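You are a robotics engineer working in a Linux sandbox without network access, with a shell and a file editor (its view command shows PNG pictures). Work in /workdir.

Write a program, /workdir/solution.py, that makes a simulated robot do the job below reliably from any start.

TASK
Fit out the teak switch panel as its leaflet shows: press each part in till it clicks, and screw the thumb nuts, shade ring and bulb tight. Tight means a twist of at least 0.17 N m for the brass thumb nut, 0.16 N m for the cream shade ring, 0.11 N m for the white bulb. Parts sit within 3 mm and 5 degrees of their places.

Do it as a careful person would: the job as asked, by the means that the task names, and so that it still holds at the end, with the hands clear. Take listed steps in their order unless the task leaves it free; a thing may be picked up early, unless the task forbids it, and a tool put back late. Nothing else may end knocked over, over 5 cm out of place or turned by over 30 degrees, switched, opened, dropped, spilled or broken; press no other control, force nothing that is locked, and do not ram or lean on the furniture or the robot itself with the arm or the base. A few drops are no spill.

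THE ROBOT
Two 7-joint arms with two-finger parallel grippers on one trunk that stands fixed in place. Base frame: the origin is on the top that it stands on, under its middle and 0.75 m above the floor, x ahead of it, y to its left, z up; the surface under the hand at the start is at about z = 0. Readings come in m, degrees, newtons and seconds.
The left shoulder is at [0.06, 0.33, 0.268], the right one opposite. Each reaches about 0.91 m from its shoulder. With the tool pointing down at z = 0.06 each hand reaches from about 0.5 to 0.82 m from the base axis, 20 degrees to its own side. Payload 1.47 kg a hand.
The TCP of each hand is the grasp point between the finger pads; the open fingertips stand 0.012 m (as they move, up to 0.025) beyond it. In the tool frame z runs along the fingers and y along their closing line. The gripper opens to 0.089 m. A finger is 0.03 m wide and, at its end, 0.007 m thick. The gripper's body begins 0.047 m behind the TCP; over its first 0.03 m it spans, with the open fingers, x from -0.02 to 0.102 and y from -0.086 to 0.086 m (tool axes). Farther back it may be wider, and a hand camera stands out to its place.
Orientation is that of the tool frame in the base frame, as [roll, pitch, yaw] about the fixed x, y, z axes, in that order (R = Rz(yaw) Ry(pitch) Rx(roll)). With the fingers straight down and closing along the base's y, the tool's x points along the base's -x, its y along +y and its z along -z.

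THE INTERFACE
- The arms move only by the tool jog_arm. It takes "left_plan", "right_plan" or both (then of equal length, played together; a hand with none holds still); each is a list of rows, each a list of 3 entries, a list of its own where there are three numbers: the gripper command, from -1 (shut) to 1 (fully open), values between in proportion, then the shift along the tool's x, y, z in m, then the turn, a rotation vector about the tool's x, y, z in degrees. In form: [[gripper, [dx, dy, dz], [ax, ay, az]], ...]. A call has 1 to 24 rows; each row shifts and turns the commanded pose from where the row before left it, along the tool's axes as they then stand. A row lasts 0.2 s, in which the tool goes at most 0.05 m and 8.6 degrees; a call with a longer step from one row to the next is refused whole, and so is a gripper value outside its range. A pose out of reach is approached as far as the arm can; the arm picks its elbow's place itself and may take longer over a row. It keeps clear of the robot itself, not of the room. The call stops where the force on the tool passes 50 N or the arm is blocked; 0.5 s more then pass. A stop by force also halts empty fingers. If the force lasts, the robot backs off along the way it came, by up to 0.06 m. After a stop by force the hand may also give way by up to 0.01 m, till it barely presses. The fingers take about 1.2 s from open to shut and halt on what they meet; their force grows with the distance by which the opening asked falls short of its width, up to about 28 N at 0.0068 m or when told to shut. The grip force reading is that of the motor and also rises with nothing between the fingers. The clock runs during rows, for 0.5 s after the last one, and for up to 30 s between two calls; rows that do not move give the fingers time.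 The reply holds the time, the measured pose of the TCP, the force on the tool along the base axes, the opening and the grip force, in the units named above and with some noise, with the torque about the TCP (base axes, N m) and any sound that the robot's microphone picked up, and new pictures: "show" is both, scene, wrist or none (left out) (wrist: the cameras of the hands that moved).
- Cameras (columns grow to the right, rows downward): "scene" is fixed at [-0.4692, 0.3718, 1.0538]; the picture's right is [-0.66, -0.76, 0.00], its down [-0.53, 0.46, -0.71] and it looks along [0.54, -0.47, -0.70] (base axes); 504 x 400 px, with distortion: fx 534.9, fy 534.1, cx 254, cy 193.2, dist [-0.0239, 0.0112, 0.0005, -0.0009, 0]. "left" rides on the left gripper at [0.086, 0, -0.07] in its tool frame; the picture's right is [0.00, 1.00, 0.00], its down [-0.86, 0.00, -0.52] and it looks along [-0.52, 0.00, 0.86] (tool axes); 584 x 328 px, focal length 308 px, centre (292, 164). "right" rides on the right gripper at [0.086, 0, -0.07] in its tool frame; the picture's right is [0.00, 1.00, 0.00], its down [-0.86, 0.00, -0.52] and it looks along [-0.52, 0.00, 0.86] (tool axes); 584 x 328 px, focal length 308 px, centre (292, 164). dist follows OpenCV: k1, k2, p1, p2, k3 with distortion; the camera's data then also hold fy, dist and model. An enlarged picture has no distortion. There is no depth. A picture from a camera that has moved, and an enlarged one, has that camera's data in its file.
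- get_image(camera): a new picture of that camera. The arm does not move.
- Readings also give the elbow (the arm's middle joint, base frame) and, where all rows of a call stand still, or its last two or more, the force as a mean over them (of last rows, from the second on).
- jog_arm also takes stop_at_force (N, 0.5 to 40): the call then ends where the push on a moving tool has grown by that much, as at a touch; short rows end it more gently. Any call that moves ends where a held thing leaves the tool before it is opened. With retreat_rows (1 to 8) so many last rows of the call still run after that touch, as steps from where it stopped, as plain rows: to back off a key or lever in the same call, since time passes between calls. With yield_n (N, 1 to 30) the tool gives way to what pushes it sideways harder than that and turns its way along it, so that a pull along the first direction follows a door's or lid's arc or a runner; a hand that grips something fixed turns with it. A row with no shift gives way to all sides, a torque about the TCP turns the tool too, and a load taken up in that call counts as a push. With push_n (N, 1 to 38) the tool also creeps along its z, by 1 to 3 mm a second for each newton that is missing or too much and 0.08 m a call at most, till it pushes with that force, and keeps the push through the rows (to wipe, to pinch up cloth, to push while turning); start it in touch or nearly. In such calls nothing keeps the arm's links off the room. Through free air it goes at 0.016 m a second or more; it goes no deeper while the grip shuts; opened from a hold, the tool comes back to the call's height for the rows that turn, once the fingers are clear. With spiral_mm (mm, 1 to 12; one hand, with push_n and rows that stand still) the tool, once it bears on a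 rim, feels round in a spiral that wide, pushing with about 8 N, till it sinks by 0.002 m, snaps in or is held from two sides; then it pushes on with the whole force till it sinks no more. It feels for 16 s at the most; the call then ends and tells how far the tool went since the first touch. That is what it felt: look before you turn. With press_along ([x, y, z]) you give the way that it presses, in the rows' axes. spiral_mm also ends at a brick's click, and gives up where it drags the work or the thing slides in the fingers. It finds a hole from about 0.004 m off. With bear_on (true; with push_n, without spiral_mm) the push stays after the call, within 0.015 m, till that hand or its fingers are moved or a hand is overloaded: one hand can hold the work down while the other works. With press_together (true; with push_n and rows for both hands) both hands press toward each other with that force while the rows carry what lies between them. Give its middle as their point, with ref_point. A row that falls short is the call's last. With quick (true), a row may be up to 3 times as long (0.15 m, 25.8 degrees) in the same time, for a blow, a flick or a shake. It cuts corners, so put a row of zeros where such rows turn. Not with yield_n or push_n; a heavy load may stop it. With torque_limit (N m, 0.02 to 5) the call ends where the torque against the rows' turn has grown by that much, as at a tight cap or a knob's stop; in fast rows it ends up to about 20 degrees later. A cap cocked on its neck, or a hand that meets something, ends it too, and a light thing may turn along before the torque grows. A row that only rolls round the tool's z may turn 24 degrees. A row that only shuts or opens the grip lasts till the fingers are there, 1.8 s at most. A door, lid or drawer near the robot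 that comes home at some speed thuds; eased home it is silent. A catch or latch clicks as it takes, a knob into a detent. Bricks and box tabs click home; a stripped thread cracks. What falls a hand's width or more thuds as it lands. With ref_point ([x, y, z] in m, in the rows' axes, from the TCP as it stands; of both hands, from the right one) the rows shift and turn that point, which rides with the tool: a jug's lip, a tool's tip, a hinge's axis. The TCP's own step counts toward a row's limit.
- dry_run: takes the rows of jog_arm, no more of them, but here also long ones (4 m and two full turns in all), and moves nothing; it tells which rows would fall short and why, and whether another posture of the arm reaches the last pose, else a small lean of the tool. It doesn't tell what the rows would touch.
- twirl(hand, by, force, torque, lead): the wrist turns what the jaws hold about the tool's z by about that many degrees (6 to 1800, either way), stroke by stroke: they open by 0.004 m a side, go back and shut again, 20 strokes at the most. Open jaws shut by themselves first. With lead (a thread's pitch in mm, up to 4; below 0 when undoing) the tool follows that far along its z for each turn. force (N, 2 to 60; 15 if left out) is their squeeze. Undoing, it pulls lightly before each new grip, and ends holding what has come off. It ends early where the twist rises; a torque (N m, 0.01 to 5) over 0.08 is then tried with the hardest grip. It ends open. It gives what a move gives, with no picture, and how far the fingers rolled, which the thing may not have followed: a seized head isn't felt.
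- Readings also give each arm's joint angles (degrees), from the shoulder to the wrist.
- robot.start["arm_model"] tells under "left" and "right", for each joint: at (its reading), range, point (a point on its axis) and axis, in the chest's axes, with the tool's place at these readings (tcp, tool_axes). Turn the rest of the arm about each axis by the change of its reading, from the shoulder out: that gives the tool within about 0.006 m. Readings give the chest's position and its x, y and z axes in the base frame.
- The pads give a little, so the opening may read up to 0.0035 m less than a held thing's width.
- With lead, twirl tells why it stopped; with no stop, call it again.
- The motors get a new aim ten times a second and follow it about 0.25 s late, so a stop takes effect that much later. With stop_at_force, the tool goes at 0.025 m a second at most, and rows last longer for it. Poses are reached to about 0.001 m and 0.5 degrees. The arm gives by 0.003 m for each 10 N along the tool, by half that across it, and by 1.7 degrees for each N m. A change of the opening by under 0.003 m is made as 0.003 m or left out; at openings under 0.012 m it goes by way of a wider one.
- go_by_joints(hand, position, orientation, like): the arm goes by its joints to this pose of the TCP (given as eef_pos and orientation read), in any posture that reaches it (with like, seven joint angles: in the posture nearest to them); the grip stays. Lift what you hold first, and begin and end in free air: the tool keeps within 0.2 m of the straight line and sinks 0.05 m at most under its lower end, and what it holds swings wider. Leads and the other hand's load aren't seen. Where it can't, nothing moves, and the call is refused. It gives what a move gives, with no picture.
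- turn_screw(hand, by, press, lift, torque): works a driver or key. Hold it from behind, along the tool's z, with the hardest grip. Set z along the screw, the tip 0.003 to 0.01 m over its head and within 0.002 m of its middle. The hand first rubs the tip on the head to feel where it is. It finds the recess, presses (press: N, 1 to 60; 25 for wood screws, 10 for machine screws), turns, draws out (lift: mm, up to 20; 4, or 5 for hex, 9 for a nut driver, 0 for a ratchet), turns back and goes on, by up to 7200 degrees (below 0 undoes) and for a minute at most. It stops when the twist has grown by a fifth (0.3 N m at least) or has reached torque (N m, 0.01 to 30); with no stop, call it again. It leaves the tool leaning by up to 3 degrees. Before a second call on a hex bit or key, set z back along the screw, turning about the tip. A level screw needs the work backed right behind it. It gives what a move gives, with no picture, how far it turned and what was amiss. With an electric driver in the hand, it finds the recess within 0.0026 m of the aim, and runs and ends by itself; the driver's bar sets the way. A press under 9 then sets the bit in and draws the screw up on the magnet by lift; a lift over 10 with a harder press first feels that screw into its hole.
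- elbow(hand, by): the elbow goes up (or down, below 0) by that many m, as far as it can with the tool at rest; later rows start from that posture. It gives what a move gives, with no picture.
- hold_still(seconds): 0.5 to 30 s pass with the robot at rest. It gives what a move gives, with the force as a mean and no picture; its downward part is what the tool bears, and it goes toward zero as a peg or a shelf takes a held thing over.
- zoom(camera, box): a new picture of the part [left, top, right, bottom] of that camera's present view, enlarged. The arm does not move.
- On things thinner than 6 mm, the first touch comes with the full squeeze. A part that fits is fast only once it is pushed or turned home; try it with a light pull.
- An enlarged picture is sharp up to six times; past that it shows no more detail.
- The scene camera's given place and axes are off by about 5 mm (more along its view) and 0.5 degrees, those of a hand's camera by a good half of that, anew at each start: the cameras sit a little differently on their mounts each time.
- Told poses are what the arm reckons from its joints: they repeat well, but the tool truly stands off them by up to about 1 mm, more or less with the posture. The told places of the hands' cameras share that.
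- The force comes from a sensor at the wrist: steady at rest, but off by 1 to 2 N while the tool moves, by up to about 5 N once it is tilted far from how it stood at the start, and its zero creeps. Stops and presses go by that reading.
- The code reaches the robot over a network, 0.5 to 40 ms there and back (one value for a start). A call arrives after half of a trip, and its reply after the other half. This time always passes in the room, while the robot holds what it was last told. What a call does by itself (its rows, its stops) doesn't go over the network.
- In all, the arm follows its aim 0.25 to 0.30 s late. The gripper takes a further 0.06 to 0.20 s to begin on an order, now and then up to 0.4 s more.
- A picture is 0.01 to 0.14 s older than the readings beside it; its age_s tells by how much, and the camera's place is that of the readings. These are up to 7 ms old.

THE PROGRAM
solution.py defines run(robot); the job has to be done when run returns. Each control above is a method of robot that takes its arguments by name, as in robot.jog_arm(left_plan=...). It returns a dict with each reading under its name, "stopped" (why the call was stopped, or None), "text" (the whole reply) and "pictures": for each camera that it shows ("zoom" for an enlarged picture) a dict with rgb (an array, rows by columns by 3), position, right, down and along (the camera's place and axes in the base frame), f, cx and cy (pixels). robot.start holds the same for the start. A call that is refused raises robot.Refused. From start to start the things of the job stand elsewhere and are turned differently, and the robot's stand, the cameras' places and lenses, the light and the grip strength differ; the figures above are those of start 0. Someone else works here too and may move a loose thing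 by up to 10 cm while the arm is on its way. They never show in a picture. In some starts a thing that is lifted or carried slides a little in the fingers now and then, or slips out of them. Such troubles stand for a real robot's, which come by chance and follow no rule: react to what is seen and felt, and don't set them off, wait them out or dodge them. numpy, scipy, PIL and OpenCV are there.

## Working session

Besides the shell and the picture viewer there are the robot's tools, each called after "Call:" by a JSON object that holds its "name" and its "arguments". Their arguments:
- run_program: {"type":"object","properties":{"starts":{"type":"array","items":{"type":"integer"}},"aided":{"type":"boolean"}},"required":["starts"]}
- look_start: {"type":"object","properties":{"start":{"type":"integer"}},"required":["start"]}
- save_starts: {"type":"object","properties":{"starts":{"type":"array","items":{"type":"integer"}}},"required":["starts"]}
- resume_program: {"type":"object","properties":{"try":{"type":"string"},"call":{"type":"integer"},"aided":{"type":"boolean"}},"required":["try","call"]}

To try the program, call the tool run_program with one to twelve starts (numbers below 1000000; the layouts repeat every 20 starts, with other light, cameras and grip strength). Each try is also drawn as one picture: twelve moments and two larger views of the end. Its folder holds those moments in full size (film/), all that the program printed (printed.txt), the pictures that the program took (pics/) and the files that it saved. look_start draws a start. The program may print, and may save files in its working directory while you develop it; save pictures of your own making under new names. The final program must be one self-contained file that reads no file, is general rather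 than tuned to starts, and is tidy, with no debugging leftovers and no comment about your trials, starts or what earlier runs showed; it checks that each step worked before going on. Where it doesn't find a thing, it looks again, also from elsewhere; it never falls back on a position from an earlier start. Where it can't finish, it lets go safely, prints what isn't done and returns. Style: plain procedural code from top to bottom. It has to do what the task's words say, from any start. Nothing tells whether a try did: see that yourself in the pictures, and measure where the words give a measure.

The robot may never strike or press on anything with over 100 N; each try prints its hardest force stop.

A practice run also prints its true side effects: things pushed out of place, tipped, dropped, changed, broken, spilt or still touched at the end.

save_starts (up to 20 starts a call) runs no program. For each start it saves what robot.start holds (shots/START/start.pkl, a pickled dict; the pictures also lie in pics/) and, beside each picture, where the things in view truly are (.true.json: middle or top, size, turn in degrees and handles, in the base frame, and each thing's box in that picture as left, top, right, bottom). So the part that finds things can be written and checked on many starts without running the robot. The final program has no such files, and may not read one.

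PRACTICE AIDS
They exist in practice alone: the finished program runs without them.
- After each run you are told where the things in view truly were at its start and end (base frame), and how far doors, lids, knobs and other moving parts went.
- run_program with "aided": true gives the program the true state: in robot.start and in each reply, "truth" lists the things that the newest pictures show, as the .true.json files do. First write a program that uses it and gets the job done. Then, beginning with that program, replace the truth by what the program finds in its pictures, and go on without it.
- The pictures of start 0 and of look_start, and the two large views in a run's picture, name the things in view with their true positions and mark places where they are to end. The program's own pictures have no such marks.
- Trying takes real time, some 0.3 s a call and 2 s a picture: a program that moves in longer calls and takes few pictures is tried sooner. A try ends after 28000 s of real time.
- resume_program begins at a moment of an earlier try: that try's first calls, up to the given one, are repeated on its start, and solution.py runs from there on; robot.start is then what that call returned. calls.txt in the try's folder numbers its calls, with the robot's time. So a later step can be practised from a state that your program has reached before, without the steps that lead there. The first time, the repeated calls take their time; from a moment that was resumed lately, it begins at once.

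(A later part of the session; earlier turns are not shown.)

View /workdir/tmp/scenes0.png

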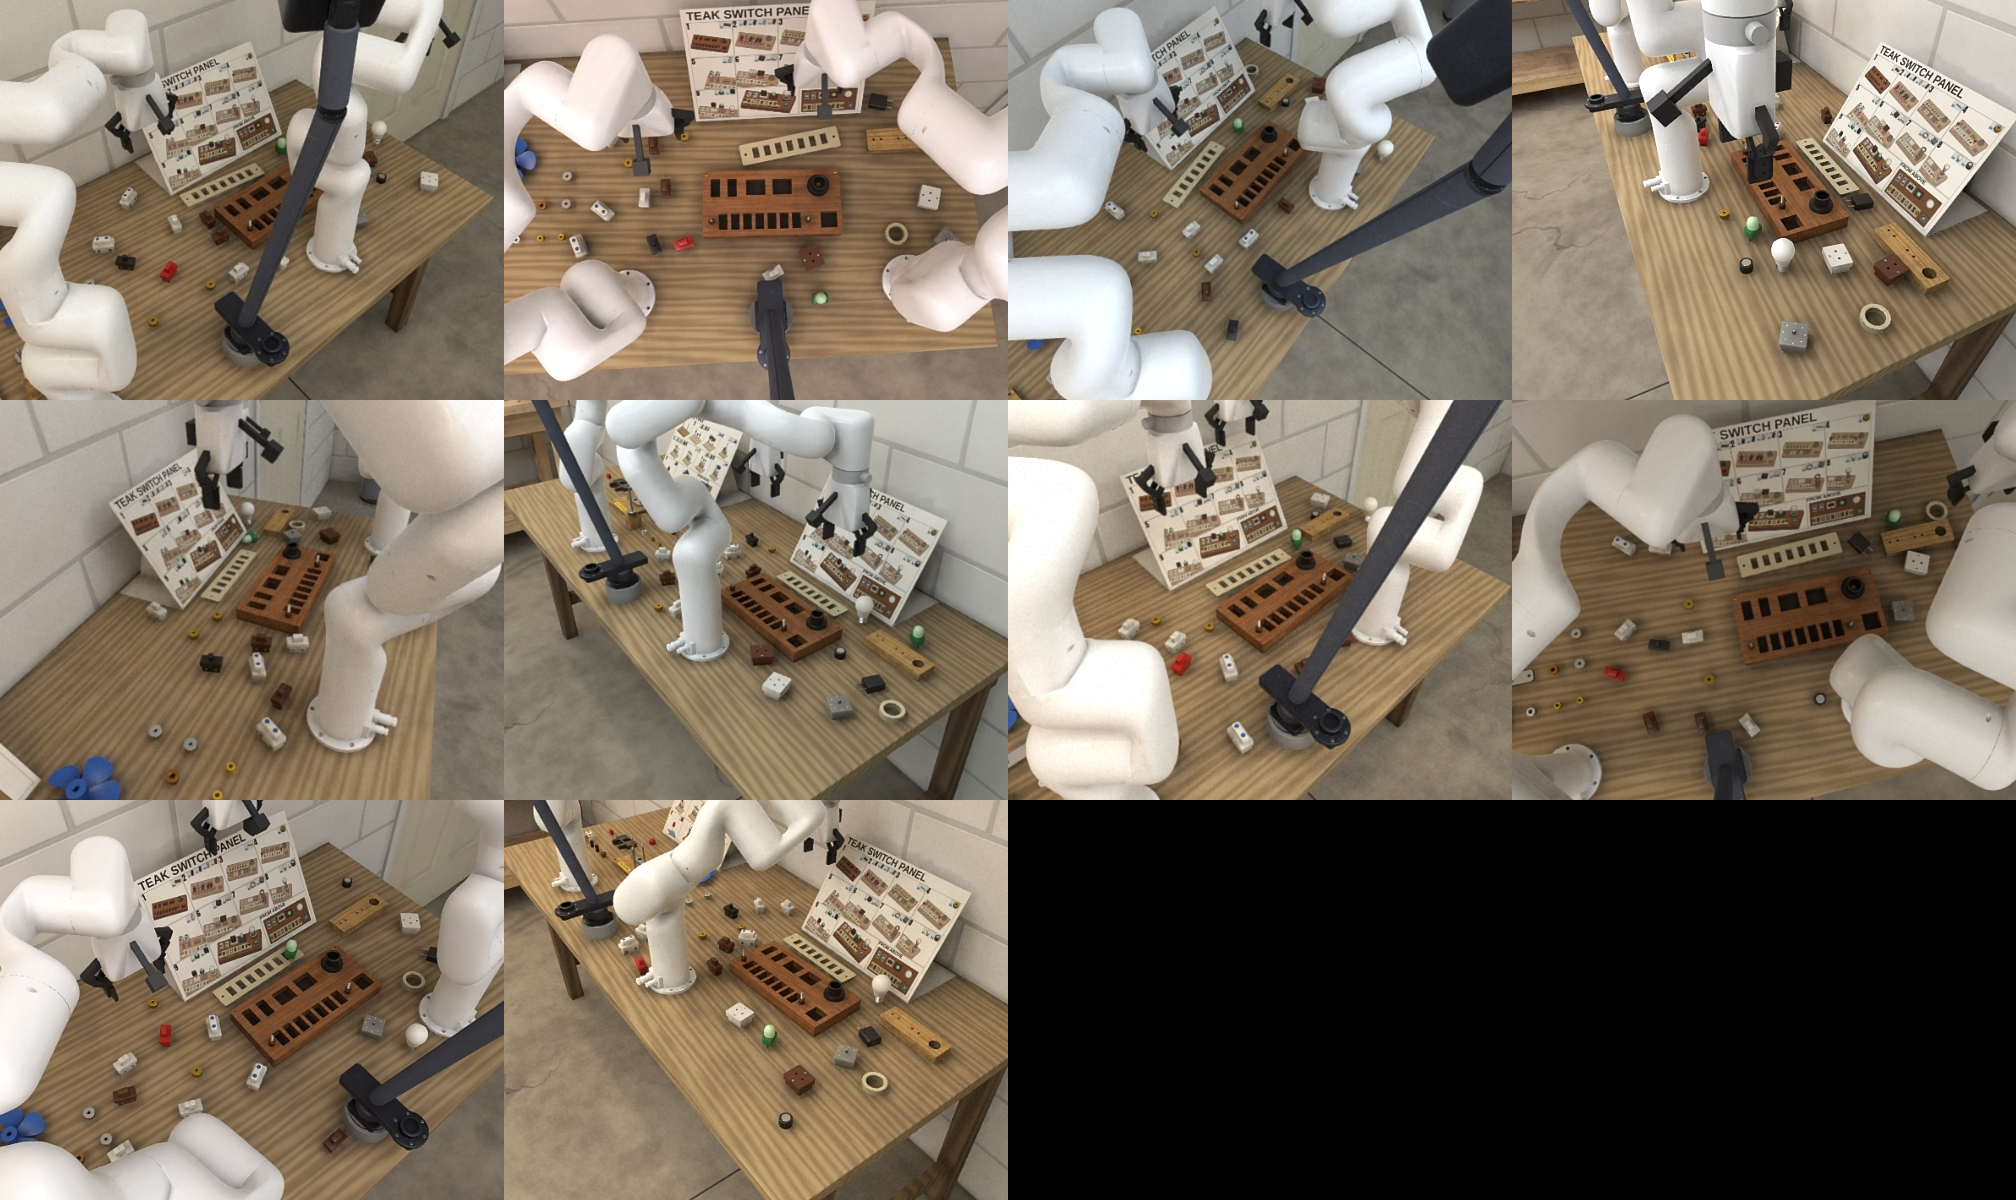

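View /workdir/tmp/scenes1.png

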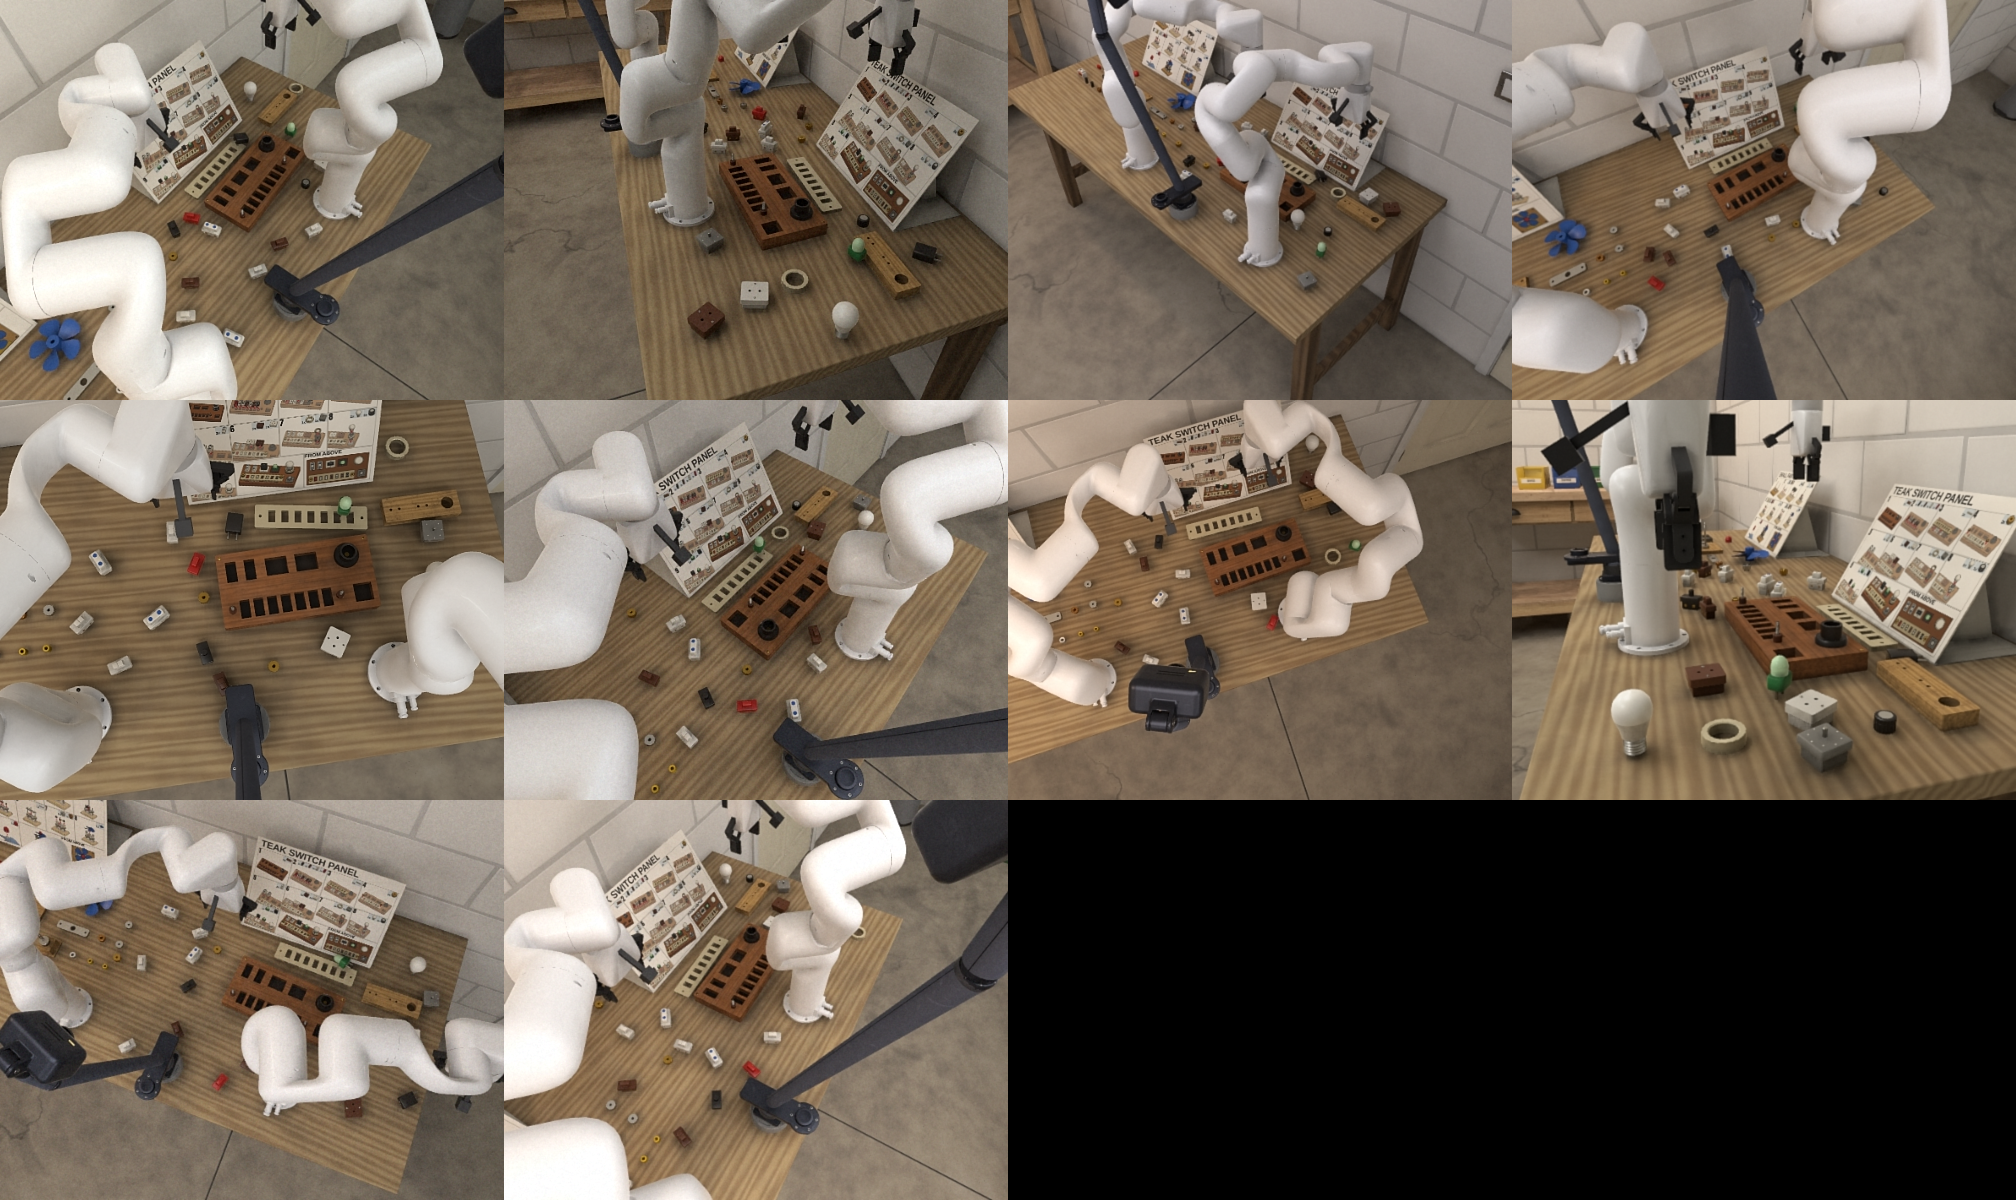

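```bash
cd /workdir; cat > tmp/truth.py <<'E'
import json,glob,collections
def things(s):
    out={}
    for c in ['scene','left','right']:
        for t in json.load(open(f'/workdir/shots/{s}/pics/000_{c}.true.json'))['things']:
            out[(t['name'],tuple(t['centre']))]=t
    return list(out.values())
if __name__=='__main__':
    import pickle
    by=collections.defaultdict(list)
    for s in range(20):
        T=things(s)
        st=pickle.load(open(f'/workdir/shots/{s}/start.pkl','rb'))
        print(s,len(T),st['left_eef_pos'],st['right_eef_pos'],st['arm_model']['left']['point'][0],st['arm_model']['right']['point'][0],st['chest position'])
        for t in T: by[t['name']].append((s,t))
    for n,l in by.items():
        print(n,len(l),l[0][1]['size'],set(k for s,t in l for k in t))
        print('   ',[(s,t['centre'][0],t['centre'][1],t['yaw'],t['tilt']) for s,t in l][:22])
E
python3 tmp/truth.py
```

```text
0 16 [0.3882, -0.0497, 0.3202] [0.187, -0.7102, 0.3566] [0.06, 0.33, 0.0] [0.06, -0.33, 0.0] [0.0001, -0.0001, 0.2681]
1 16 [0.335, 0.2018, 0.3471] [0.4484, -0.115, 0.264] [0.06, 0.33, 0.0] [0.06, -0.33, 0.0] [0.0, 0.0001, 0.2679]
2 16 [0.3901, -0.0429, 0.3052] [0.3719, -0.463, 0.3235] [0.06, 0.33, 0.0] [0.06, -0.33, 0.0] [-0.0001, 0.0, 0.268]
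3 16 [0.4631, -0.0088, 0.2558] [0.0689, -0.7306, 0.356] [0.06, 0.33, 0.0] [0.06, -0.33, 0.0] [-0.0001, -0.0, 0.2681]
4 16 [0.3479, 0.178, 0.3426] [0.5497, -0.3301, 0.216] [0.06, 0.33, 0.0] [0.06, -0.33, 0.0] [-0.0, 0.0, 0.2682]
5 16 [0.4603, -0.0489, 0.2259] [0.3291, -0.5108, 0.2848] [0.06, 0.33, 0.0] [0.06, -0.33, 0.0] [0.0001, 0.0001, 0.2681]
6 16 [0.388, -0.0536, 0.3083] [0.5497, -0.3302, 0.3081] [0.06, 0.33, 0.0] [0.06, -0.33, 0.0] [0.0, 0.0002, 0.268]
7 16 [0.385, -0.0731, 0.3421] [0.357, -0.5407, 0.3561] [0.06, 0.33, 0.0] [0.06, -0.33, 0.0] [0.0002, 0.0002, 0.268]
8 16 [0.3941, 0.2428, 0.2729] [0.5268, -0.0749, 0.3444] [0.06, 0.33, 0.0] [0.06, -0.33, 0.0] [-0.0001, 0.0, 0.2681]
9 16 [0.4574, -0.0686, 0.2263] [0.5501, -0.3303, 0.2261] [0.06, 0.33, 0.0] [0.06, -0.33, 0.0] [0.0002, 0.0001, 0.2682]
10 16 [0.4608, -0.0407, 0.2547] [0.3762, -0.4841, 0.3561] [0.06, 0.33, 0.0] [0.06, -0.33, 0.0] [-0.0002, -0.0, 0.2678]
11 16 [0.3902, -0.0328, 0.3179] [0.5494, -0.3307, 0.3176] [0.06, 0.33, 0.0] [0.06, -0.33, 0.0] [0.0001, -0.0, 0.2679]
12 16 [0.3882, 0.0516, 0.2946] [0.4213, -0.3573, 0.3169] [0.06, 0.33, 0.0] [0.06, -0.33, 0.0] [-0.0001, 0.0001, 0.2681]
13 16 [0.4615, -0.0347, 0.226] [0.4123, -0.48, 0.31] [0.06, 0.33, 0.0] [0.06, -0.33, 0.0] [0.0, -0.0001, 0.2681]
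14 16 [0.3888, 0.0441, 0.2934] [0.2483, -0.6833, 0.2931] [0.06, 0.33, 0.0] [0.06, -0.33, 0.0] [-0.0001, -0.0, 0.268]
15 16 [0.4565, -0.0759, 0.266] [0.378, -0.5201, 0.3565] [0.06, 0.33, 0.0] [0.06, -0.33, 0.0] [0.0, -0.0001, 0.268]
16 16 [0.3884, -0.0506, 0.3003] [0.4341, -0.33, 0.3007] [0.06, 0.33, 0.0] [0.06, -0.33, 0.0] [-0.0, 0.0002, 0.268]
17 16 [0.4626, -0.0194, 0.2797] [0.0685, -0.7303, 0.2491] [0.06, 0.33, 0.0] [0.06, -0.33, 0.0] [0.0001, -0.0001, 0.268]
18 16 [0.3893, -0.0443, 0.3021] [0.1982, -0.7061, 0.2907] [0.06, 0.33, 0.0] [0.06, -0.33, 0.0] [-0.0001, 0.0, 0.268]
19 16 [0.3909, -0.0332, 0.275] [0.3636, -0.5274, 0.3387] [0.06, 0.33, 0.0] [0.06, -0.33, 0.0] [-0.0, -0.0, 0.2681]
teak board 20 [0.33, 0.16, 0.068] {'foot_top_z', 'centre', 'tilt', 'size', 'yaw', 'box', 'name'}
    [(0, 0.275, -0.35, -90.0, 0), (1, 0.263, -0.019, -92.0, 0), (2, 0.275, -0.25, -90.0, 0), (3, 0.277, -0.449, -92.0, 0), (4, 0.269, -0.022, -92.0, 0), (5, 0.275, -0.35, -90.0, 0), (6, 0.257, -0.239, -87.0, 0), (7, 0.281, -0.246, -91.0, 0), (8, 0.285, -0.097, -91.0, 0), (9, 0.291, -0.545, -87.0, 0), (10, 0.292, -0.258, -88.0, 0), (11, 0.257, -0.354, -88.0, 0), (12, 0.282, -0.125, -89.0, 0), (13, 0.292, -0.222, -87.0, 0), (14, 0.278, -0.15, -89.0, 0), (15, 0.281, -0.299, 89.0, 0), (16, 0.277, -0.258, -89.0, 0), (17, 0.296, -0.381, -89.0, 0), (18, 0.296, -0.252, -94.0, 0), (19, 0.275, -0.35, -90.0, 0)]
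cream cover strip 20 [0.25, 0.054, 0.01] {'foot_top_z', 'centre', 'tilt', 'size', 'yaw', 'box', 'name'}
    [(0, 0.428, -0.274, -98.0, 0), (1, 0.411, -0.073, -81.0, 0), (2, 0.415, -0.13, -83.0, 0), (3, 0.42, -0.401, -92.0, 0), (4, 0.44, -0.02, -92.0, 0), (5, 0.42, -0.318, -90.0, 0), (6, 0.397, -0.239, -94.0, 0), (7, 0.439, -0.241, -88.0, 0), (8, 0.425, -0.07, -90.0, 0), (9, 0.432, -0.483, -89.0, 0), (10, 0.425, -0.22, -90.0, 0), (11, 0.393, -0.325, 89.0, 0), (12, 0.421, -0.098, -88.0, 0), (13, 0.425, -0.22, -90.0, 0), (14, 0.423, -0.206, -99.0, 0), (15, 0.422, -0.278, -91.0, 0), (16, 0.425, -0.197, -93.0, 0), (17, 0.445, -0.352, -89.0, 0), (18, 0.444, -0.301, 88.0, 0), (19, 0.405, -0.305, -88.0, 0)]
red indicator module 17 [0.024, 0.046, 0.044] {'foot_top_z', 'centre', 'tilt', 'size', 'yaw', 'name'}
    [(0, 0.264, 0.019, 26.0, 0), (1, 0.177, 0.194, -161.0, 0), (2, 0.33, 0.23, -88.0, 0), (3, 0.167, -0.163, 153.0, 0), (6, 0.256, 0.079, 20.0, 0), (7, 0.248, 0.205, 151.0, 0), (8, 0.414, 0.21, -128.0, 0), (9, 0.012, -0.249, 170.0, 0), (10, 0.363, -0.032, 115.0, 0), (11, 0.386, 0.085, -131.0, 0), (12, 0.261, 0.088, 55.0, 0), (13, 0.129, 0.208, 120.0, 0), (14, 0.346, 0.058, -119.0, 0), (15, 0.169, -0.01, -47.0, 0), (16, 0.052, -0.242, 46.0, 0), (18, 0.009, -0.165, 72.0, 0), (19, 0.094, -0.069, -105.0, 0)]
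white switch module 55 [0.024, 0.046, 0.044] {'foot_top_z', 'centre', 'tilt', 'size', 'yaw', 'box', 'name'}
    [(0, 0.382, -0.08, 74.0, 0), (0, 0.119, -0.204, 97.0, 0), (0, 0.153, -0.106, 3.0, 0), (1, 0.452, 0.372, -123.0, 0), (1, 0.094, -0.012, 26.0, 0), (1, 0.293, 0.288, -94.0, 0), (2, 0.289, 0.018, -6.0, 0), (2, 0.326, 0.145, -46.0, 0), (2, 0.176, 0.052, 175.0, 0), (3, 0.439, -0.057, 154.0, 0), (4, 0.534, 0.204, 76.0, 0), (4, 0.188, 0.185, -67.0, 0), (5, 0.179, 0.104, 50.0, 0), (5, 0.073, -0.179, 101.0, 0), (6, 0.314, 0.053, 16.0, 0), (6, 0.417, 0.11, -164.0, 0), (6, 0.342, 0.128, 101.0, 0), (7, 0.341, 0.167, 38.0, 0), (7, 0.291, 0.021, -4.0, 0), (7, 0.074, -0.062, 116.0, 0), (8, 0.237, 0.265, 158.0, 0), (8, 0.246, 0.421, -2.0, 0)]
brown switch module 40 [0.024, 0.046, 0.044] {'foot_top_z', 'centre', 'tilt', 'size', 'yaw', 'box', 'name'}
    [(0, 0.34, -0.154, -92.0, 0), (0, 0.271, -0.145, -11.0, 0), (1, 0.314, 0.236, 90.0, 0), (1, 0.427, 0.265, 94.0, 0), (2, 0.142, 0.119, 45.0, 0), (2, 0.13, -0.202, -91.0, 0), (3, 0.201, -0.01, 88.0, 0), (3, 0.543, -0.199, -14.0, 0), (4, 0.262, 0.212, 105.0, 0), (4, 0.176, 0.33, 171.0, 0), (5, 0.124, -0.025, -113.0, 0), (5, 0.344, -0.147, 100.0, 0), (6, 0.073, -0.111, -17.0, 0), (6, 0.102, 0.207, 37.0, 0), (7, 0.126, 0.143, 99.0, 0), (7, 0.101, 0.037, -87.0, 0), (8, 0.004, 0.089, 1.0, 0), (8, 0.345, 0.354, 159.0, 0), (9, 0.17, -0.366, -180.0, 0), (9, 0.249, -0.3, 18.0, 0), (10, 0.239, 0.117, -51.0, 0), (10, 0.111, -0.11, -36.0, 0)]
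black bell push module 18 [0.024, 0.046, 0.044] {'foot_top_z', 'centre', 'tilt', 'size', 'yaw', 'name'}
    [(0, 0.356, 0.083, 132.0, 0), (1, 0.179, 0.265, 110.0, 0), (2, 0.031, 0.149, 29.0, 0), (3, 0.176, -0.088, -54.0, 0), (4, 0.338, 0.303, -75.0, 0), (5, 0.461, 0.021, 176.0, 0), (7, 0.289, 0.098, 162.0, 0), (9, 0.362, -0.154, 10.0, 0), (10, 0.381, 0.025, 63.0, 0), (11, 0.177, 0.046, -56.0, 0), (12, 0.171, 0.179, 94.0, 0), (13, 0.196, 0.001, 3.0, 0), (14, 0.153, 0.062, 101.0, 0), (15, 0.254, 0.035, -114.0, 0), (16, 0.423, 0.024, 68.0, 0), (17, 0.155, -0.143, -125.0, 0), (18, 0.239, 0.029, -126.0, 0), (19, 0.132, 0.042, -147.0, 0)]
brass thumb nut 39 [0.024, 0.024, 0.018] {'foot_top_z', 'centre', 'tilt', 'size', 'yaw', 'box', 'name'}
    [(0, 0.178, 0.121, -68.0, 0), (0, 0.172, -0.035, 59.0, 0), (1, 0.387, 0.329, -172.0, 0), (1, 0.448, 0.19, 56.0, 0), (2, 0.237, 0.056, 38.0, 0), (2, 0.41, 0.045, 171.0, 0), (3, 0.112, -0.476, 154.0, 0), (4, 0.395, 0.16, -43.0, 0), (4, 0.418, 0.235, -38.0, 0), (5, 0.039, -0.131, -167.0, 0), (5, 0.483, -0.059, 152.0, 0), (6, 0.406, 0.047, 21.0, 0), (6, 0.307, -0.033, -107.0, 0), (7, 0.19, 0.004, -45.0, 0), (7, 0.371, 0.017, 66.0, 0), (8, 0.511, 0.182, -16.0, 0), (8, 0.301, 0.206, -15.0, 0), (9, 0.343, -0.24, 8.0, 0), (9, 0.227, -0.21, -179.0, 0), (10, 0.33, 0.087, 126.0, 0), (10, 0.463, 0.2, -151.0, 0), (11, 0.457, -0.106, -12.0, 0)]
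porcelain fuse carrier 38 [0.028, 0.052, 0.044] {'foot_top_z', 'centre', 'tilt', 'size', 'yaw', 'box', 'name'}
    [(0, 0.541, -0.037, -150.0, 0), (0, 0.44, 0.096, -32.0, 0), (1, 0.267, 0.389, 140.0, 0), (1, 0.185, 0.444, -68.0, 0), (2, 0.5, 0.107, 90.0, 0), (2, 0.148, -0.058, -5.0, 0), (3, 0.363, -0.226, -39.0, 0), (4, 0.167, 0.413, -121.0, 0), (4, 0.244, 0.281, 30.0, 0), (5, 0.361, -0.014, 72.0, 0), (5, 0.261, -0.065, 52.0, 0), (6, 0.042, 0.097, -99.0, 0), (6, 0.18, 0.012, -114.0, 0), (7, 0.522, 0.056, -21.0, 0), (7, 0.547, 0.14, 137.0, 0), (8, 0.362, 0.116, -117.0, 0), (8, 0.207, 0.118, -151.0, 0), (9, 0.025, -0.143, -88.0, 0), (9, 0.317, -0.31, -139.0, 0), (10, 0.066, 0.162, 102.0, 0), (10, 0.293, -0.036, -75.0, 0), (11, 0.366, -0.033, 133.0, 0)]
white socket module 18 [0.052, 0.046, 0.03] {'foot_top_z', 'centre', 'tilt', 'size', 'yaw', 'box', 'name'}
    [(0, 0.049, -0.712, 125.0, 0), (1, 0.256, -0.399, 162.0, 0), (2, 0.283, -0.568, -38.0, 0), (3, 0.27, -0.698, 80.0, 0), (4, 0.29, -0.451, -140.0, 0), (5, 0.104, -0.566, 22.0, 0), (6, 0.502, -0.631, -157.0, 0), (7, 0.345, -0.526, 63.0, 0), (8, 0.299, -0.474, 137.0, 0), (9, 0.115, -0.566, 99.0, 0), (10, 0.152, -0.426, -95.0, 0), (11, 0.123, -0.648, 160.0, 0), (12, 0.492, -0.42, -6.0, 0), (14, 0.138, -0.208, -33.0, 0), (16, 0.13, -0.223, -13.0, 0), (17, 0.235, -0.668, 29.0, 0), (18, 0.322, -0.628, 104.0, 0), (19, 0.283, -0.556, 174.0, 0)]
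brown socket module 18 [0.052, 0.046, 0.03] {'foot_top_z', 'centre', 'tilt', 'size', 'yaw', 'box', 'name'}
    [(0, 0.227, -0.652, 60.0, 0), (1, 0.126, -0.103, 20.0, 0), (2, 0.32, -0.657, 118.0, 0), (3, 0.351, -0.767, -173.0, 0), (4, 0.23, -0.307, -38.0, 0), (5, 0.141, -0.46, 150.0, 0), (6, 0.082, -0.231, -123.0, 0), (7, 0.359, -0.667, 119.0, 0), (9, 0.101, -0.807, -89.0, 0), (11, 0.022, -0.677, 29.0, 0), (12, 0.495, -0.516, -40.0, 0), (13, 0.343, -0.65, -174.0, 0), (14, 0.239, -0.514, -165.0, 0), (15, 0.348, -0.557, -73.0, 0), (16, 0.479, -0.517, 42.0, 0), (17, 0.12, -0.541, 3.0, 0), (18, 0.072, -0.535, -157.0, 0), (19, 0.302, -0.652, -4.0, 0)]
black charger 17 [0.036, 0.022, 0.06] {'foot_top_z', 'centre', 'tilt', 'size', 'yaw', 'box', 'name'}
    [(0, 0.316, -0.573, 119.0, 90), (1, 0.514, -0.314, 165.0, 90), (3, 0.412, -0.566, 79.0, 90), (4, 0.071, -0.223, -156.0, 90), (5, 0.28, -0.681, 70.0, 90), (6, 0.312, -0.53, 157.0, 90), (7, 0.423, -0.415, 119.0, 90), (8, 0.192, -0.445, -60.0, 90), (9, 0.323, -0.788, -13.0, 90), (10, 0.433, -0.349, -32.0, 103), (11, 0.516, -0.655, -136.0, 90), (12, 0.453, -0.235, 148.0, 90), (13, 0.255, -0.684, 79.0, 90), (14, 0.422, -0.033, 74.0, 90), (16, 0.36, -0.574, -174.0, 90), (17, 0.45, -0.541, -106.0, 90), (18, 0.154, -0.679, -135.0, 90)]
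green night light 11 [0.036, 0.026, 0.062] {'foot_top_z', 'centre', 'tilt', 'size', 'yaw', 'box', 'name'}
    [(2, 0.416, -0.336, 65.0, 0), (3, 0.146, -0.562, 23.0, 0), (4, 0.46, -0.214, -28.0, 90), (5, 0.481, -0.645, 72.0, 0), (6, 0.395, -0.411, 158.0, 0), (8, 0.413, -0.161, 122.0, 0), (10, 0.308, -0.473, -175.0, 0), (11, 0.363, -0.613, 110.0, 0), (13, 0.514, -0.534, 109.0, 0), (15, 0.437, -0.389, -78.0, 0), (17, 0.217, -0.59, -134.0, 0)]
grey regulator module 7 [0.046, 0.046, 0.042] {'foot_top_z', 'centre', 'tilt', 'size', 'yaw', 'box', 'name'}
    [(3, 0.112, -0.817, -124.0, 0), (4, 0.338, -0.261, 138.0, 0), (5, 0.17, -0.695, -117.0, 0), (8, 0.138, -0.162, 121.0, 0), (11, 0.079, -0.472, 112.0, 0), (15, 0.3, -0.747, -88.0, 0), (19, 0.339, -0.747, 123.0, 0)]
black regulator knob 1 [0.028, 0.028, 0.02] {'foot_top_z', 'centre', 'tilt', 'size', 'yaw', 'box', 'name'}
    [(3, 0.101, -0.634, 111.0, 0)]
cream shade ring 1 [0.054, 0.054, 0.016] {'foot_top_z', 'centre', 'tilt', 'size', 'yaw', 'box', 'name'}
    [(3, 0.264, -0.84, -3.0, 0)]
```

```bash
cd /workdir; cat > solution.py <<'E'
import numpy as np, cv2, pickle
from scipy.spatial.transform import Rotation as Rot

def rot(r,h): return Rot.from_euler('xyz',r[h+'_orientation'],degrees=True).as_matrix()
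def down(yaw=0,tilt=0):
    return Rot.from_euler('z',yaw,degrees=True).as_matrix()@Rot.from_euler('y',-tilt,degrees=True).as_matrix()@np.diag([-1.,1,-1])
def move(robot,r,h,p,R,g=1):
    p0=np.array(r[h+'_eef_pos']);R0=rot(r,h)
    rv=Rot.from_matrix(R0.T@R).as_rotvec()
    n=int(max(1,np.ceil(np.linalg.norm(p-p0)/0.04),np.ceil(np.degrees(np.linalg.norm(rv))/8)))
    rows=[]
    for i in range(n):
        Ri=R0@Rot.from_rotvec(rv*i/n).as_matrix()
        rows.append([g,list(Ri.T@(p-p0)/n),list(np.degrees(rv)/n)])
    for i in range(0,n,24):
        r=robot.jog_arm(**{h+'_plan':rows[i:i+24]})
        print(r['text'])
    return r
def run(robot):
    r=robot.start
    print(r.keys())
    r=move(robot,r,'left',np.array([0.35,0.2,0.35]),down())
    r=move(robot,r,'right',np.array([0.36,-0.28,0.36]),down())
    r=move(robot,r,'right',np.array([0.37,-0.28,0.33]),down(0,28))
    a=robot.get_image(camera='right'); print(a.keys(), a['text'])
    for j in range(2):
        for i in range(3):
            z=robot.zoom(camera='right',box=[i*146+60,j*150,i*146+60+180,j*150+178])
            print(z['text'],{k:(v if k!='rgb' else v.shape) for k,v in z['pictures']['zoom'].items()})
E
```

```text
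(no output)
```

Call:
{"name": "run_program", "arguments": {"starts": [0], "aided": true}}

```text
start 0: the program ran to its end; ended at 8 s after 10 calls; force stops 0; side effects: none; picture: runs/003_start0/film.png
truly, at the start (base frame, m): teak board middle [0.275, -0.35, 0.034], turned -90.0 degrees; cream cover strip middle [0.428, -0.274, 0.005], turned -98.0 degrees; red indicator module middle [0.264, 0.019, 0.022], turned 26.0 degrees; white switch module middle [0.382, -0.08, 0.022], turned 74.0 degrees; white switch module middle [0.119, -0.204, 0.022], turned 97.0 degrees; brown switch module middle [0.34, -0.154, 0.022], turned -92.0 degrees; white switch module middle [0.153, -0.106, 0.022], turned 3.0 degrees; brown switch module middle [0.271, -0.145, 0.022], turned -11.0 degrees; black bell push module middle [0.356, 0.083, 0.022], turned 132.0 degrees; brass thumb nut middle [0.178, 0.121, 0.009], turned -68.0 degrees; brass thumb nut middle [0.172, -0.035, 0.009], turned 59.0 degrees; porcelain fuse carrier middle [0.541, -0.037, 0.022], turned -150.0 degrees; porcelain fuse carrier middle [0.44, 0.096, 0.022], turned -32.0 degrees; white socket module middle [0.049, -0.712, 0.015], turned 125.0 degrees; brown socket module middle [0.227, -0.652, 0.015], turned 60.0 degrees; black charger middle [0.316, -0.573, 0.011], turned 119.0 degrees
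truly, at the end (base frame, m): teak board middle [0.275, -0.35, 0.034], turned -90.0 degrees; cream cover strip middle [0.428, -0.274, 0.005], turned -98.0 degrees; red indicator module middle [0.264, 0.019, 0.022], turned 26.0 degrees; white switch module middle [0.382, -0.08, 0.022], turned 74.0 degrees; white switch module middle [0.119, -0.204, 0.022], turned 97.0 degrees; brown switch module middle [0.34, -0.154, 0.022], turned -92.0 degrees; white switch module middle [0.153, -0.106, 0.022], turned 3.0 degrees; brown switch module middle [0.271, -0.145, 0.022], turned -11.0 degrees; black bell push module middle [0.356, 0.083, 0.022], turned 132.0 degrees; brass thumb nut middle [0.178, 0.121, 0.009], turned -68.0 degrees; brass thumb nut middle [0.172, -0.035, 0.009], turned 59.0 degrees; porcelain fuse carrier middle [0.541, -0.037, 0.022], turned -150.0 degrees; porcelain fuse carrier middle [0.44, 0.096, 0.022], turned -32.0 degrees; white socket module middle [0.049, -0.712, 0.015], turned 125.0 degrees; green night light middle [0.423, -0.494, 0.031], turned 33.0 degrees; white bulb middle [0.272, -0.756, 0.039], turned 146.0 degrees
left_finger_gap: 0.0887
left_grasp_force: 0.0
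left_joint angles: [35.2, -31.2, -7.9, 125.2, -4.1, 85.8, -151.2]
left_elbow: [-0.024, 0.3979, 0.5459]
right_eef_pos: [0.3705, -0.28, 0.3299]
right_orientation: [179.7, 27.8, 179.7]
right_wrist_force: [0.5, 0.3, -0.1]
right_wrist_torque: [-0.04, 0.04, -0.02]
right_finger_gap: 0.0887
right_grasp_force: 0.0
right_joint angles: [-43.8, -72.4, 32.1, 149.2, 44.0, 74.2, 151.6]
right_elbow: [-0.112, -0.1259, 0.399]
right joints allow a turn about the tool's z of: [20.0, -360.0]
chest position: [0.0001, -0.0001, 0.2681]
chest axes: [[1.0, 0.0, 0.0], [0.0, 1.0, 0.0], [0.0, 0.0, 1.0]]
dict_keys(['stopped', 'text', 'taken', 'truth', 'pictures']) taken
1.84 times; it has an f, cx and cy of its own {'position': array([ 0.2609, -0.2804,  0.3517]), 'right': array([0.0047, 1.    , 0.004 ]), 'down': array([ 0.5139, -0.0059,  0.8579]), 'along': array([ 0.8579, -0.0019, -0.5139]), 'f': 567.2, 'cx': 538.1, 'cy': 302.2, 'age_s': 0.013, 'rgb': (328, 584, 3)}
1.84 times; it has an f, cx and cy of its own {'position': array([ 0.2608, -0.2804,  0.3515]), 'right': array([0.005 , 1.    , 0.0036]), 'down': array([ 0.513 , -0.0057,  0.8584]), 'along': array([ 0.8584, -0.0024, -0.5131]), 'f': 567.2, 'cx': 284.6, 'cy': 302.2, 'age_s': 0.02, 'rgb': (328, 584, 3)}
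1.84 times; it has an f, cx and cy of its own {'position': array([ 0.2608, -0.2805,  0.3516]), 'right': array([0.0049, 1.    , 0.0039]), 'down': array([ 0.5128, -0.0059,  0.8585]), 'along': array([ 0.8585, -0.0022, -0.5129]), 'f': 567.2, 'cx': 45.9, 'cy': 302.2, 'age_s': 0.04, 'rgb': (328, 584, 3)}
1.84 times; it has an f, cx and cy of its own {'position': array([ 0.2608, -0.2804,  0.3516]), 'right': array([0.0049, 1.    , 0.0039]), 'down': array([ 0.5128, -0.0058,  0.8585]), 'along': array([ 0.8585, -0.0022, -0.5129]), 'f': 567.2, 'cx': 538.1, 'cy': 25.8, 'age_s': 0.026, 'rgb': (328, 584, 3)}
1.84 times; it has an f, cx and cy of its own {'position': array([ 0.2608, -0.2804,  0.3515]), 'right': array([0.0049, 1.    , 0.0039]), 'down': array([ 0.5128, -0.0058,  0.8585]), 'along': array([ 0.8585, -0.0022, -0.5129]), 'f': 567.2, 'cx': 284.6, 'cy': 25.8, 'age_s': 0.023, 'rgb': (328, 584, 3)}
1.84 times; it has an f, cx and cy of its own {'position': array([ 0.2608, -0.2804,  0.3515]), 'right': array([0.0049, 1.    , 0.0039]), 'down': array([ 0.5128, -0.0058,  0.8585]), 'along': array([ 0.8585, -0.0022, -0.513 ]), 'f': 567.2, 'cx': 45.9, 'cy': 25.8, 'age_s': 0.043, 'rgb': (328, 584, 3)}
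```

```bash
cd /workdir; ls -R runs/003_start0; cat runs/003_start0/calls.txt; head -30 runs/003_start0/printed.txt
```

```text
runs/003_start0:
calls.txt
film
film.png
pics
printed.txt
solution.py

runs/003_start0/film:
00_0s.png
01_0s.png
02_0s.png
03_6s.png
04_6s.png
05_6s.png
06_6s.png
07_6s.png
08_6s.png
09_8s.png
10_8s.png
11_8s.png

runs/003_start0/pics:
000_left.json
000_left.png
000_right.json
000_right.png
000_scene.json
000_scene.png
005_right.json
005_right.png
006_zoom.json
006_zoom.png
007_zoom.json
007_zoom.png
008_zoom.json
008_zoom.png
009_zoom.json
009_zoom.png
010_zoom.json
010_zoom.png
011_zoom.json
011_zoom.png
1 2.7 s jog_arm
2 6.5 s jog_arm
3 7.8 s jog_arm
4 7.8 s get_image
5 7.8 s zoom
6 7.9 s zoom
7 7.9 s zoom
8 7.9 s zoom
9 7.9 s zoom
10 8.0 s zoom
dict_keys(['stopped', 'text', 'clock', 'left_eef_pos', 'left_orientation', 'left_wrist_force', 'left_wrist_torque', 'left_finger_gap', 'left_grasp_force', 'left_joint angles', 'left_elbow', 'right_eef_pos', 'right_orientation', 'right_wrist_force', 'right_wrist_torque', 'right_finger_gap', 'right_grasp_force', 'right_joint angles', 'right_elbow', 'chest position', 'chest axes', 'truth', 'pictures', 'arm_model'])
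clock: 2.7
left_eef_pos: [0.3501, 0.1993, 0.3514]
left_orientation: [180.0, 0.0, 180.0]
left_wrist_force: [0.0, 0.0, -0.4]
left_wrist_torque: [0.0, 0.0, 0.0]
left_finger_gap: 0.0887
left_grasp_force: 0.0
left_joint angles: [35.2, -31.2, -7.9, 125.1, -4.1, 85.8, -151.2]
left_elbow: [-0.024, 0.3979, 0.5459]
right_eef_pos: [0.187, -0.7102, 0.3566]
right_orientation: [-179.9, 0.0, -179.9]
right_wrist_force: [-0.2, 0.0, -0.2]
right_wrist_torque: [0.0, -0.03, 0.0]
right_finger_gap: 0.0887
right_grasp_force: 0.1
right_joint angles: [-69.8, -14.9, -1.5, 111.3, -0.4, 83.4, 108.7]
right_elbow: [0.05, -0.3079, 0.5648]
left joints allow a turn about the tool's z of: [100.0, -360.0]
chest position: [0.0001, -0.0001, 0.2681]
chest axes: [[1.0, 0.0, 0.0], [0.0, 1.0, 0.0], [0.0, 0.0, 1.0]]
clock: 6.5
left_eef_pos: [0.35, 0.1993, 0.3512]
left_orientation: [180.0, 0.0, 180.0]
left_wrist_force: [0.2, -0.1, -0.3]
left_wrist_torque: [0.03, 0.03, 0.0]
left_finger_gap: 0.0887
left_grasp_force: 0.0
left_joint angles: [35.2, -31.2, -7.9, 125.2, -4.1, 85.8, -151.2]
left_elbow: [-0.024, 0.3979, 0.5459]
```

View /workdir/runs/003_start0/film.png

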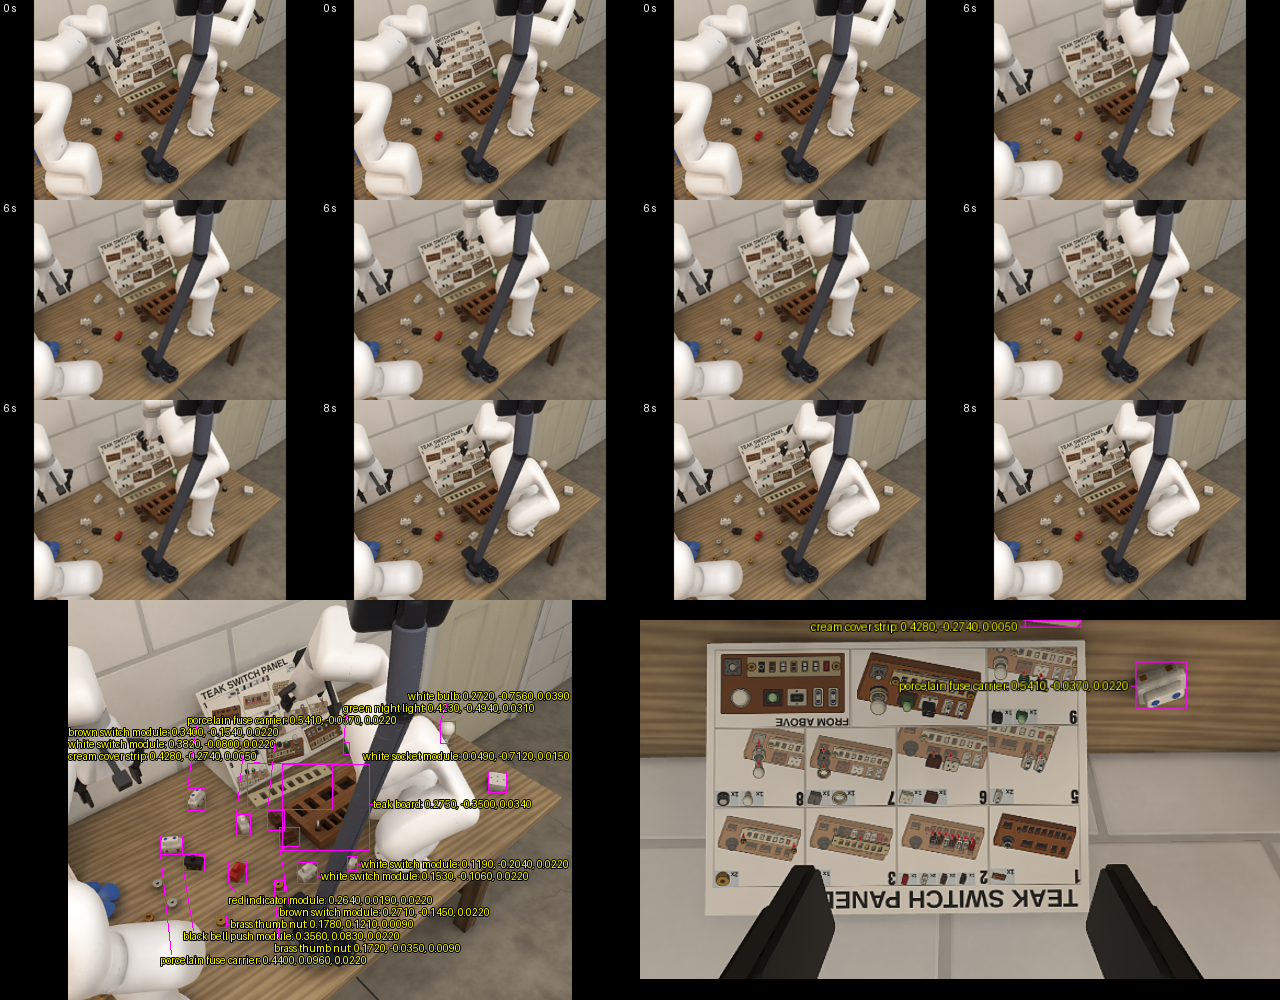

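```bash
cd /workdir; python3 - <<'E'
s=open('solution.py').read()
s=s[:s.index("    a=robot.get_image")]+'''
    for j in range(3):
        for i in range(4):
            cx=108+i*85; cy=62+j*72
            z=robot.zoom(camera='right',box=[cx-60,cy-40,cx+60,cy+40])
'''
s=s.replace("        print(r['text'])\n","")
open('solution.py','w').write(s)
E
```

```text
(no output)
```

Call:
{"name": "run_program", "arguments": {"starts": [0]}}

```text
start 0: the program ran to its end; ended at 9 s after 15 calls; force stops 0; side effects: none; picture: runs/004_start0/film.png
truly, at the start (base frame, m): teak board middle [0.275, -0.35, 0.034], turned -90.0 degrees; cream cover strip middle [0.428, -0.274, 0.005], turned -98.0 degrees; red indicator module middle [0.264, 0.019, 0.022], turned 26.0 degrees; white switch module middle [0.382, -0.08, 0.022], turned 74.0 degrees; white switch module middle [0.119, -0.204, 0.022], turned 97.0 degrees; brown switch module middle [0.34, -0.154, 0.022], turned -92.0 degrees; white switch module middle [0.153, -0.106, 0.022], turned 3.0 degrees; brown switch module middle [0.271, -0.145, 0.022], turned -11.0 degrees; black bell push module middle [0.356, 0.083, 0.022], turned 132.0 degrees; brass thumb nut middle [0.178, 0.121, 0.009], turned -68.0 degrees; brass thumb nut middle [0.172, -0.035, 0.009], turned 59.0 degrees; porcelain fuse carrier middle [0.541, -0.037, 0.022], turned -150.0 degrees; porcelain fuse carrier middle [0.44, 0.096, 0.022], turned -32.0 degrees; white socket module middle [0.049, -0.712, 0.015], turned 125.0 degrees; brown socket module middle [0.227, -0.652, 0.015], turned 60.0 degrees; black charger middle [0.316, -0.573, 0.011], turned 119.0 degrees
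truly, at the end (base frame, m): teak board middle [0.275, -0.35, 0.034], turned -90.0 degrees; cream cover strip middle [0.428, -0.274, 0.005], turned -98.0 degrees; red indicator module middle [0.264, 0.019, 0.022], turned 26.0 degrees; white switch module middle [0.382, -0.08, 0.022], turned 74.0 degrees; white switch module middle [0.119, -0.204, 0.022], turned 97.0 degrees; brown switch module middle [0.34, -0.154, 0.022], turned -92.0 degrees; white switch module middle [0.153, -0.106, 0.022], turned 3.0 degrees; brown switch module middle [0.271, -0.145, 0.022], turned -11.0 degrees; black bell push module middle [0.356, 0.083, 0.022], turned 132.0 degrees; brass thumb nut middle [0.178, 0.121, 0.009], turned -68.0 degrees; brass thumb nut middle [0.172, -0.035, 0.009], turned 59.0 degrees; porcelain fuse carrier middle [0.541, -0.037, 0.022], turned -150.0 degrees; porcelain fuse carrier middle [0.44, 0.096, 0.022], turned -32.0 degrees; white socket module middle [0.049, -0.712, 0.015], turned 125.0 degrees; green night light middle [0.423, -0.494, 0.031], turned 33.0 degrees; white bulb middle [0.272, -0.756, 0.039], turned 146.0 degrees
dict_keys(['stopped', 'text', 'clock', 'left_eef_pos', 'left_orientation', 'left_wrist_force', 'left_wrist_torque', 'left_finger_gap', 'left_grasp_force', 'left_joint angles', 'left_elbow', 'right_eef_pos', 'right_orientation', 'right_wrist_force', 'right_wrist_torque', 'right_finger_gap', 'right_grasp_force', 'right_joint angles', 'right_elbow', 'chest position', 'chest axes', 'pictures', 'arm_model'])
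```

```bash
cd /workdir; ls runs/004_start0/pics/*.png; python3 -c "
from PIL import Image
import glob
f=sorted(glob.glob('runs/004_start0/pics/*zoom.png'))[::-1]
for j in range(3):
    im=Image.new('RGB',(876*2,492*2))
    for i in range(4):
        im.paste(Image.open(f[j*4+i]).rotate(180).resize((876,492),Image.LANCZOS),(876*(i%2),492*(i//2)))
    im.save(f'tmp/leaf{j}.png')
"
```

```text
runs/004_start0/pics/000_left.png
runs/004_start0/pics/000_right.png
runs/004_start0/pics/000_scene.png
runs/004_start0/pics/005_zoom.png
runs/004_start0/pics/006_zoom.png
runs/004_start0/pics/007_zoom.png
runs/004_start0/pics/008_zoom.png
runs/004_start0/pics/009_zoom.png
runs/004_start0/pics/010_zoom.png
runs/004_start0/pics/011_zoom.png
runs/004_start0/pics/012_zoom.png
runs/004_start0/pics/013_zoom.png
runs/004_start0/pics/014_zoom.png
runs/004_start0/pics/015_zoom.png
runs/004_start0/pics/016_zoom.png
```

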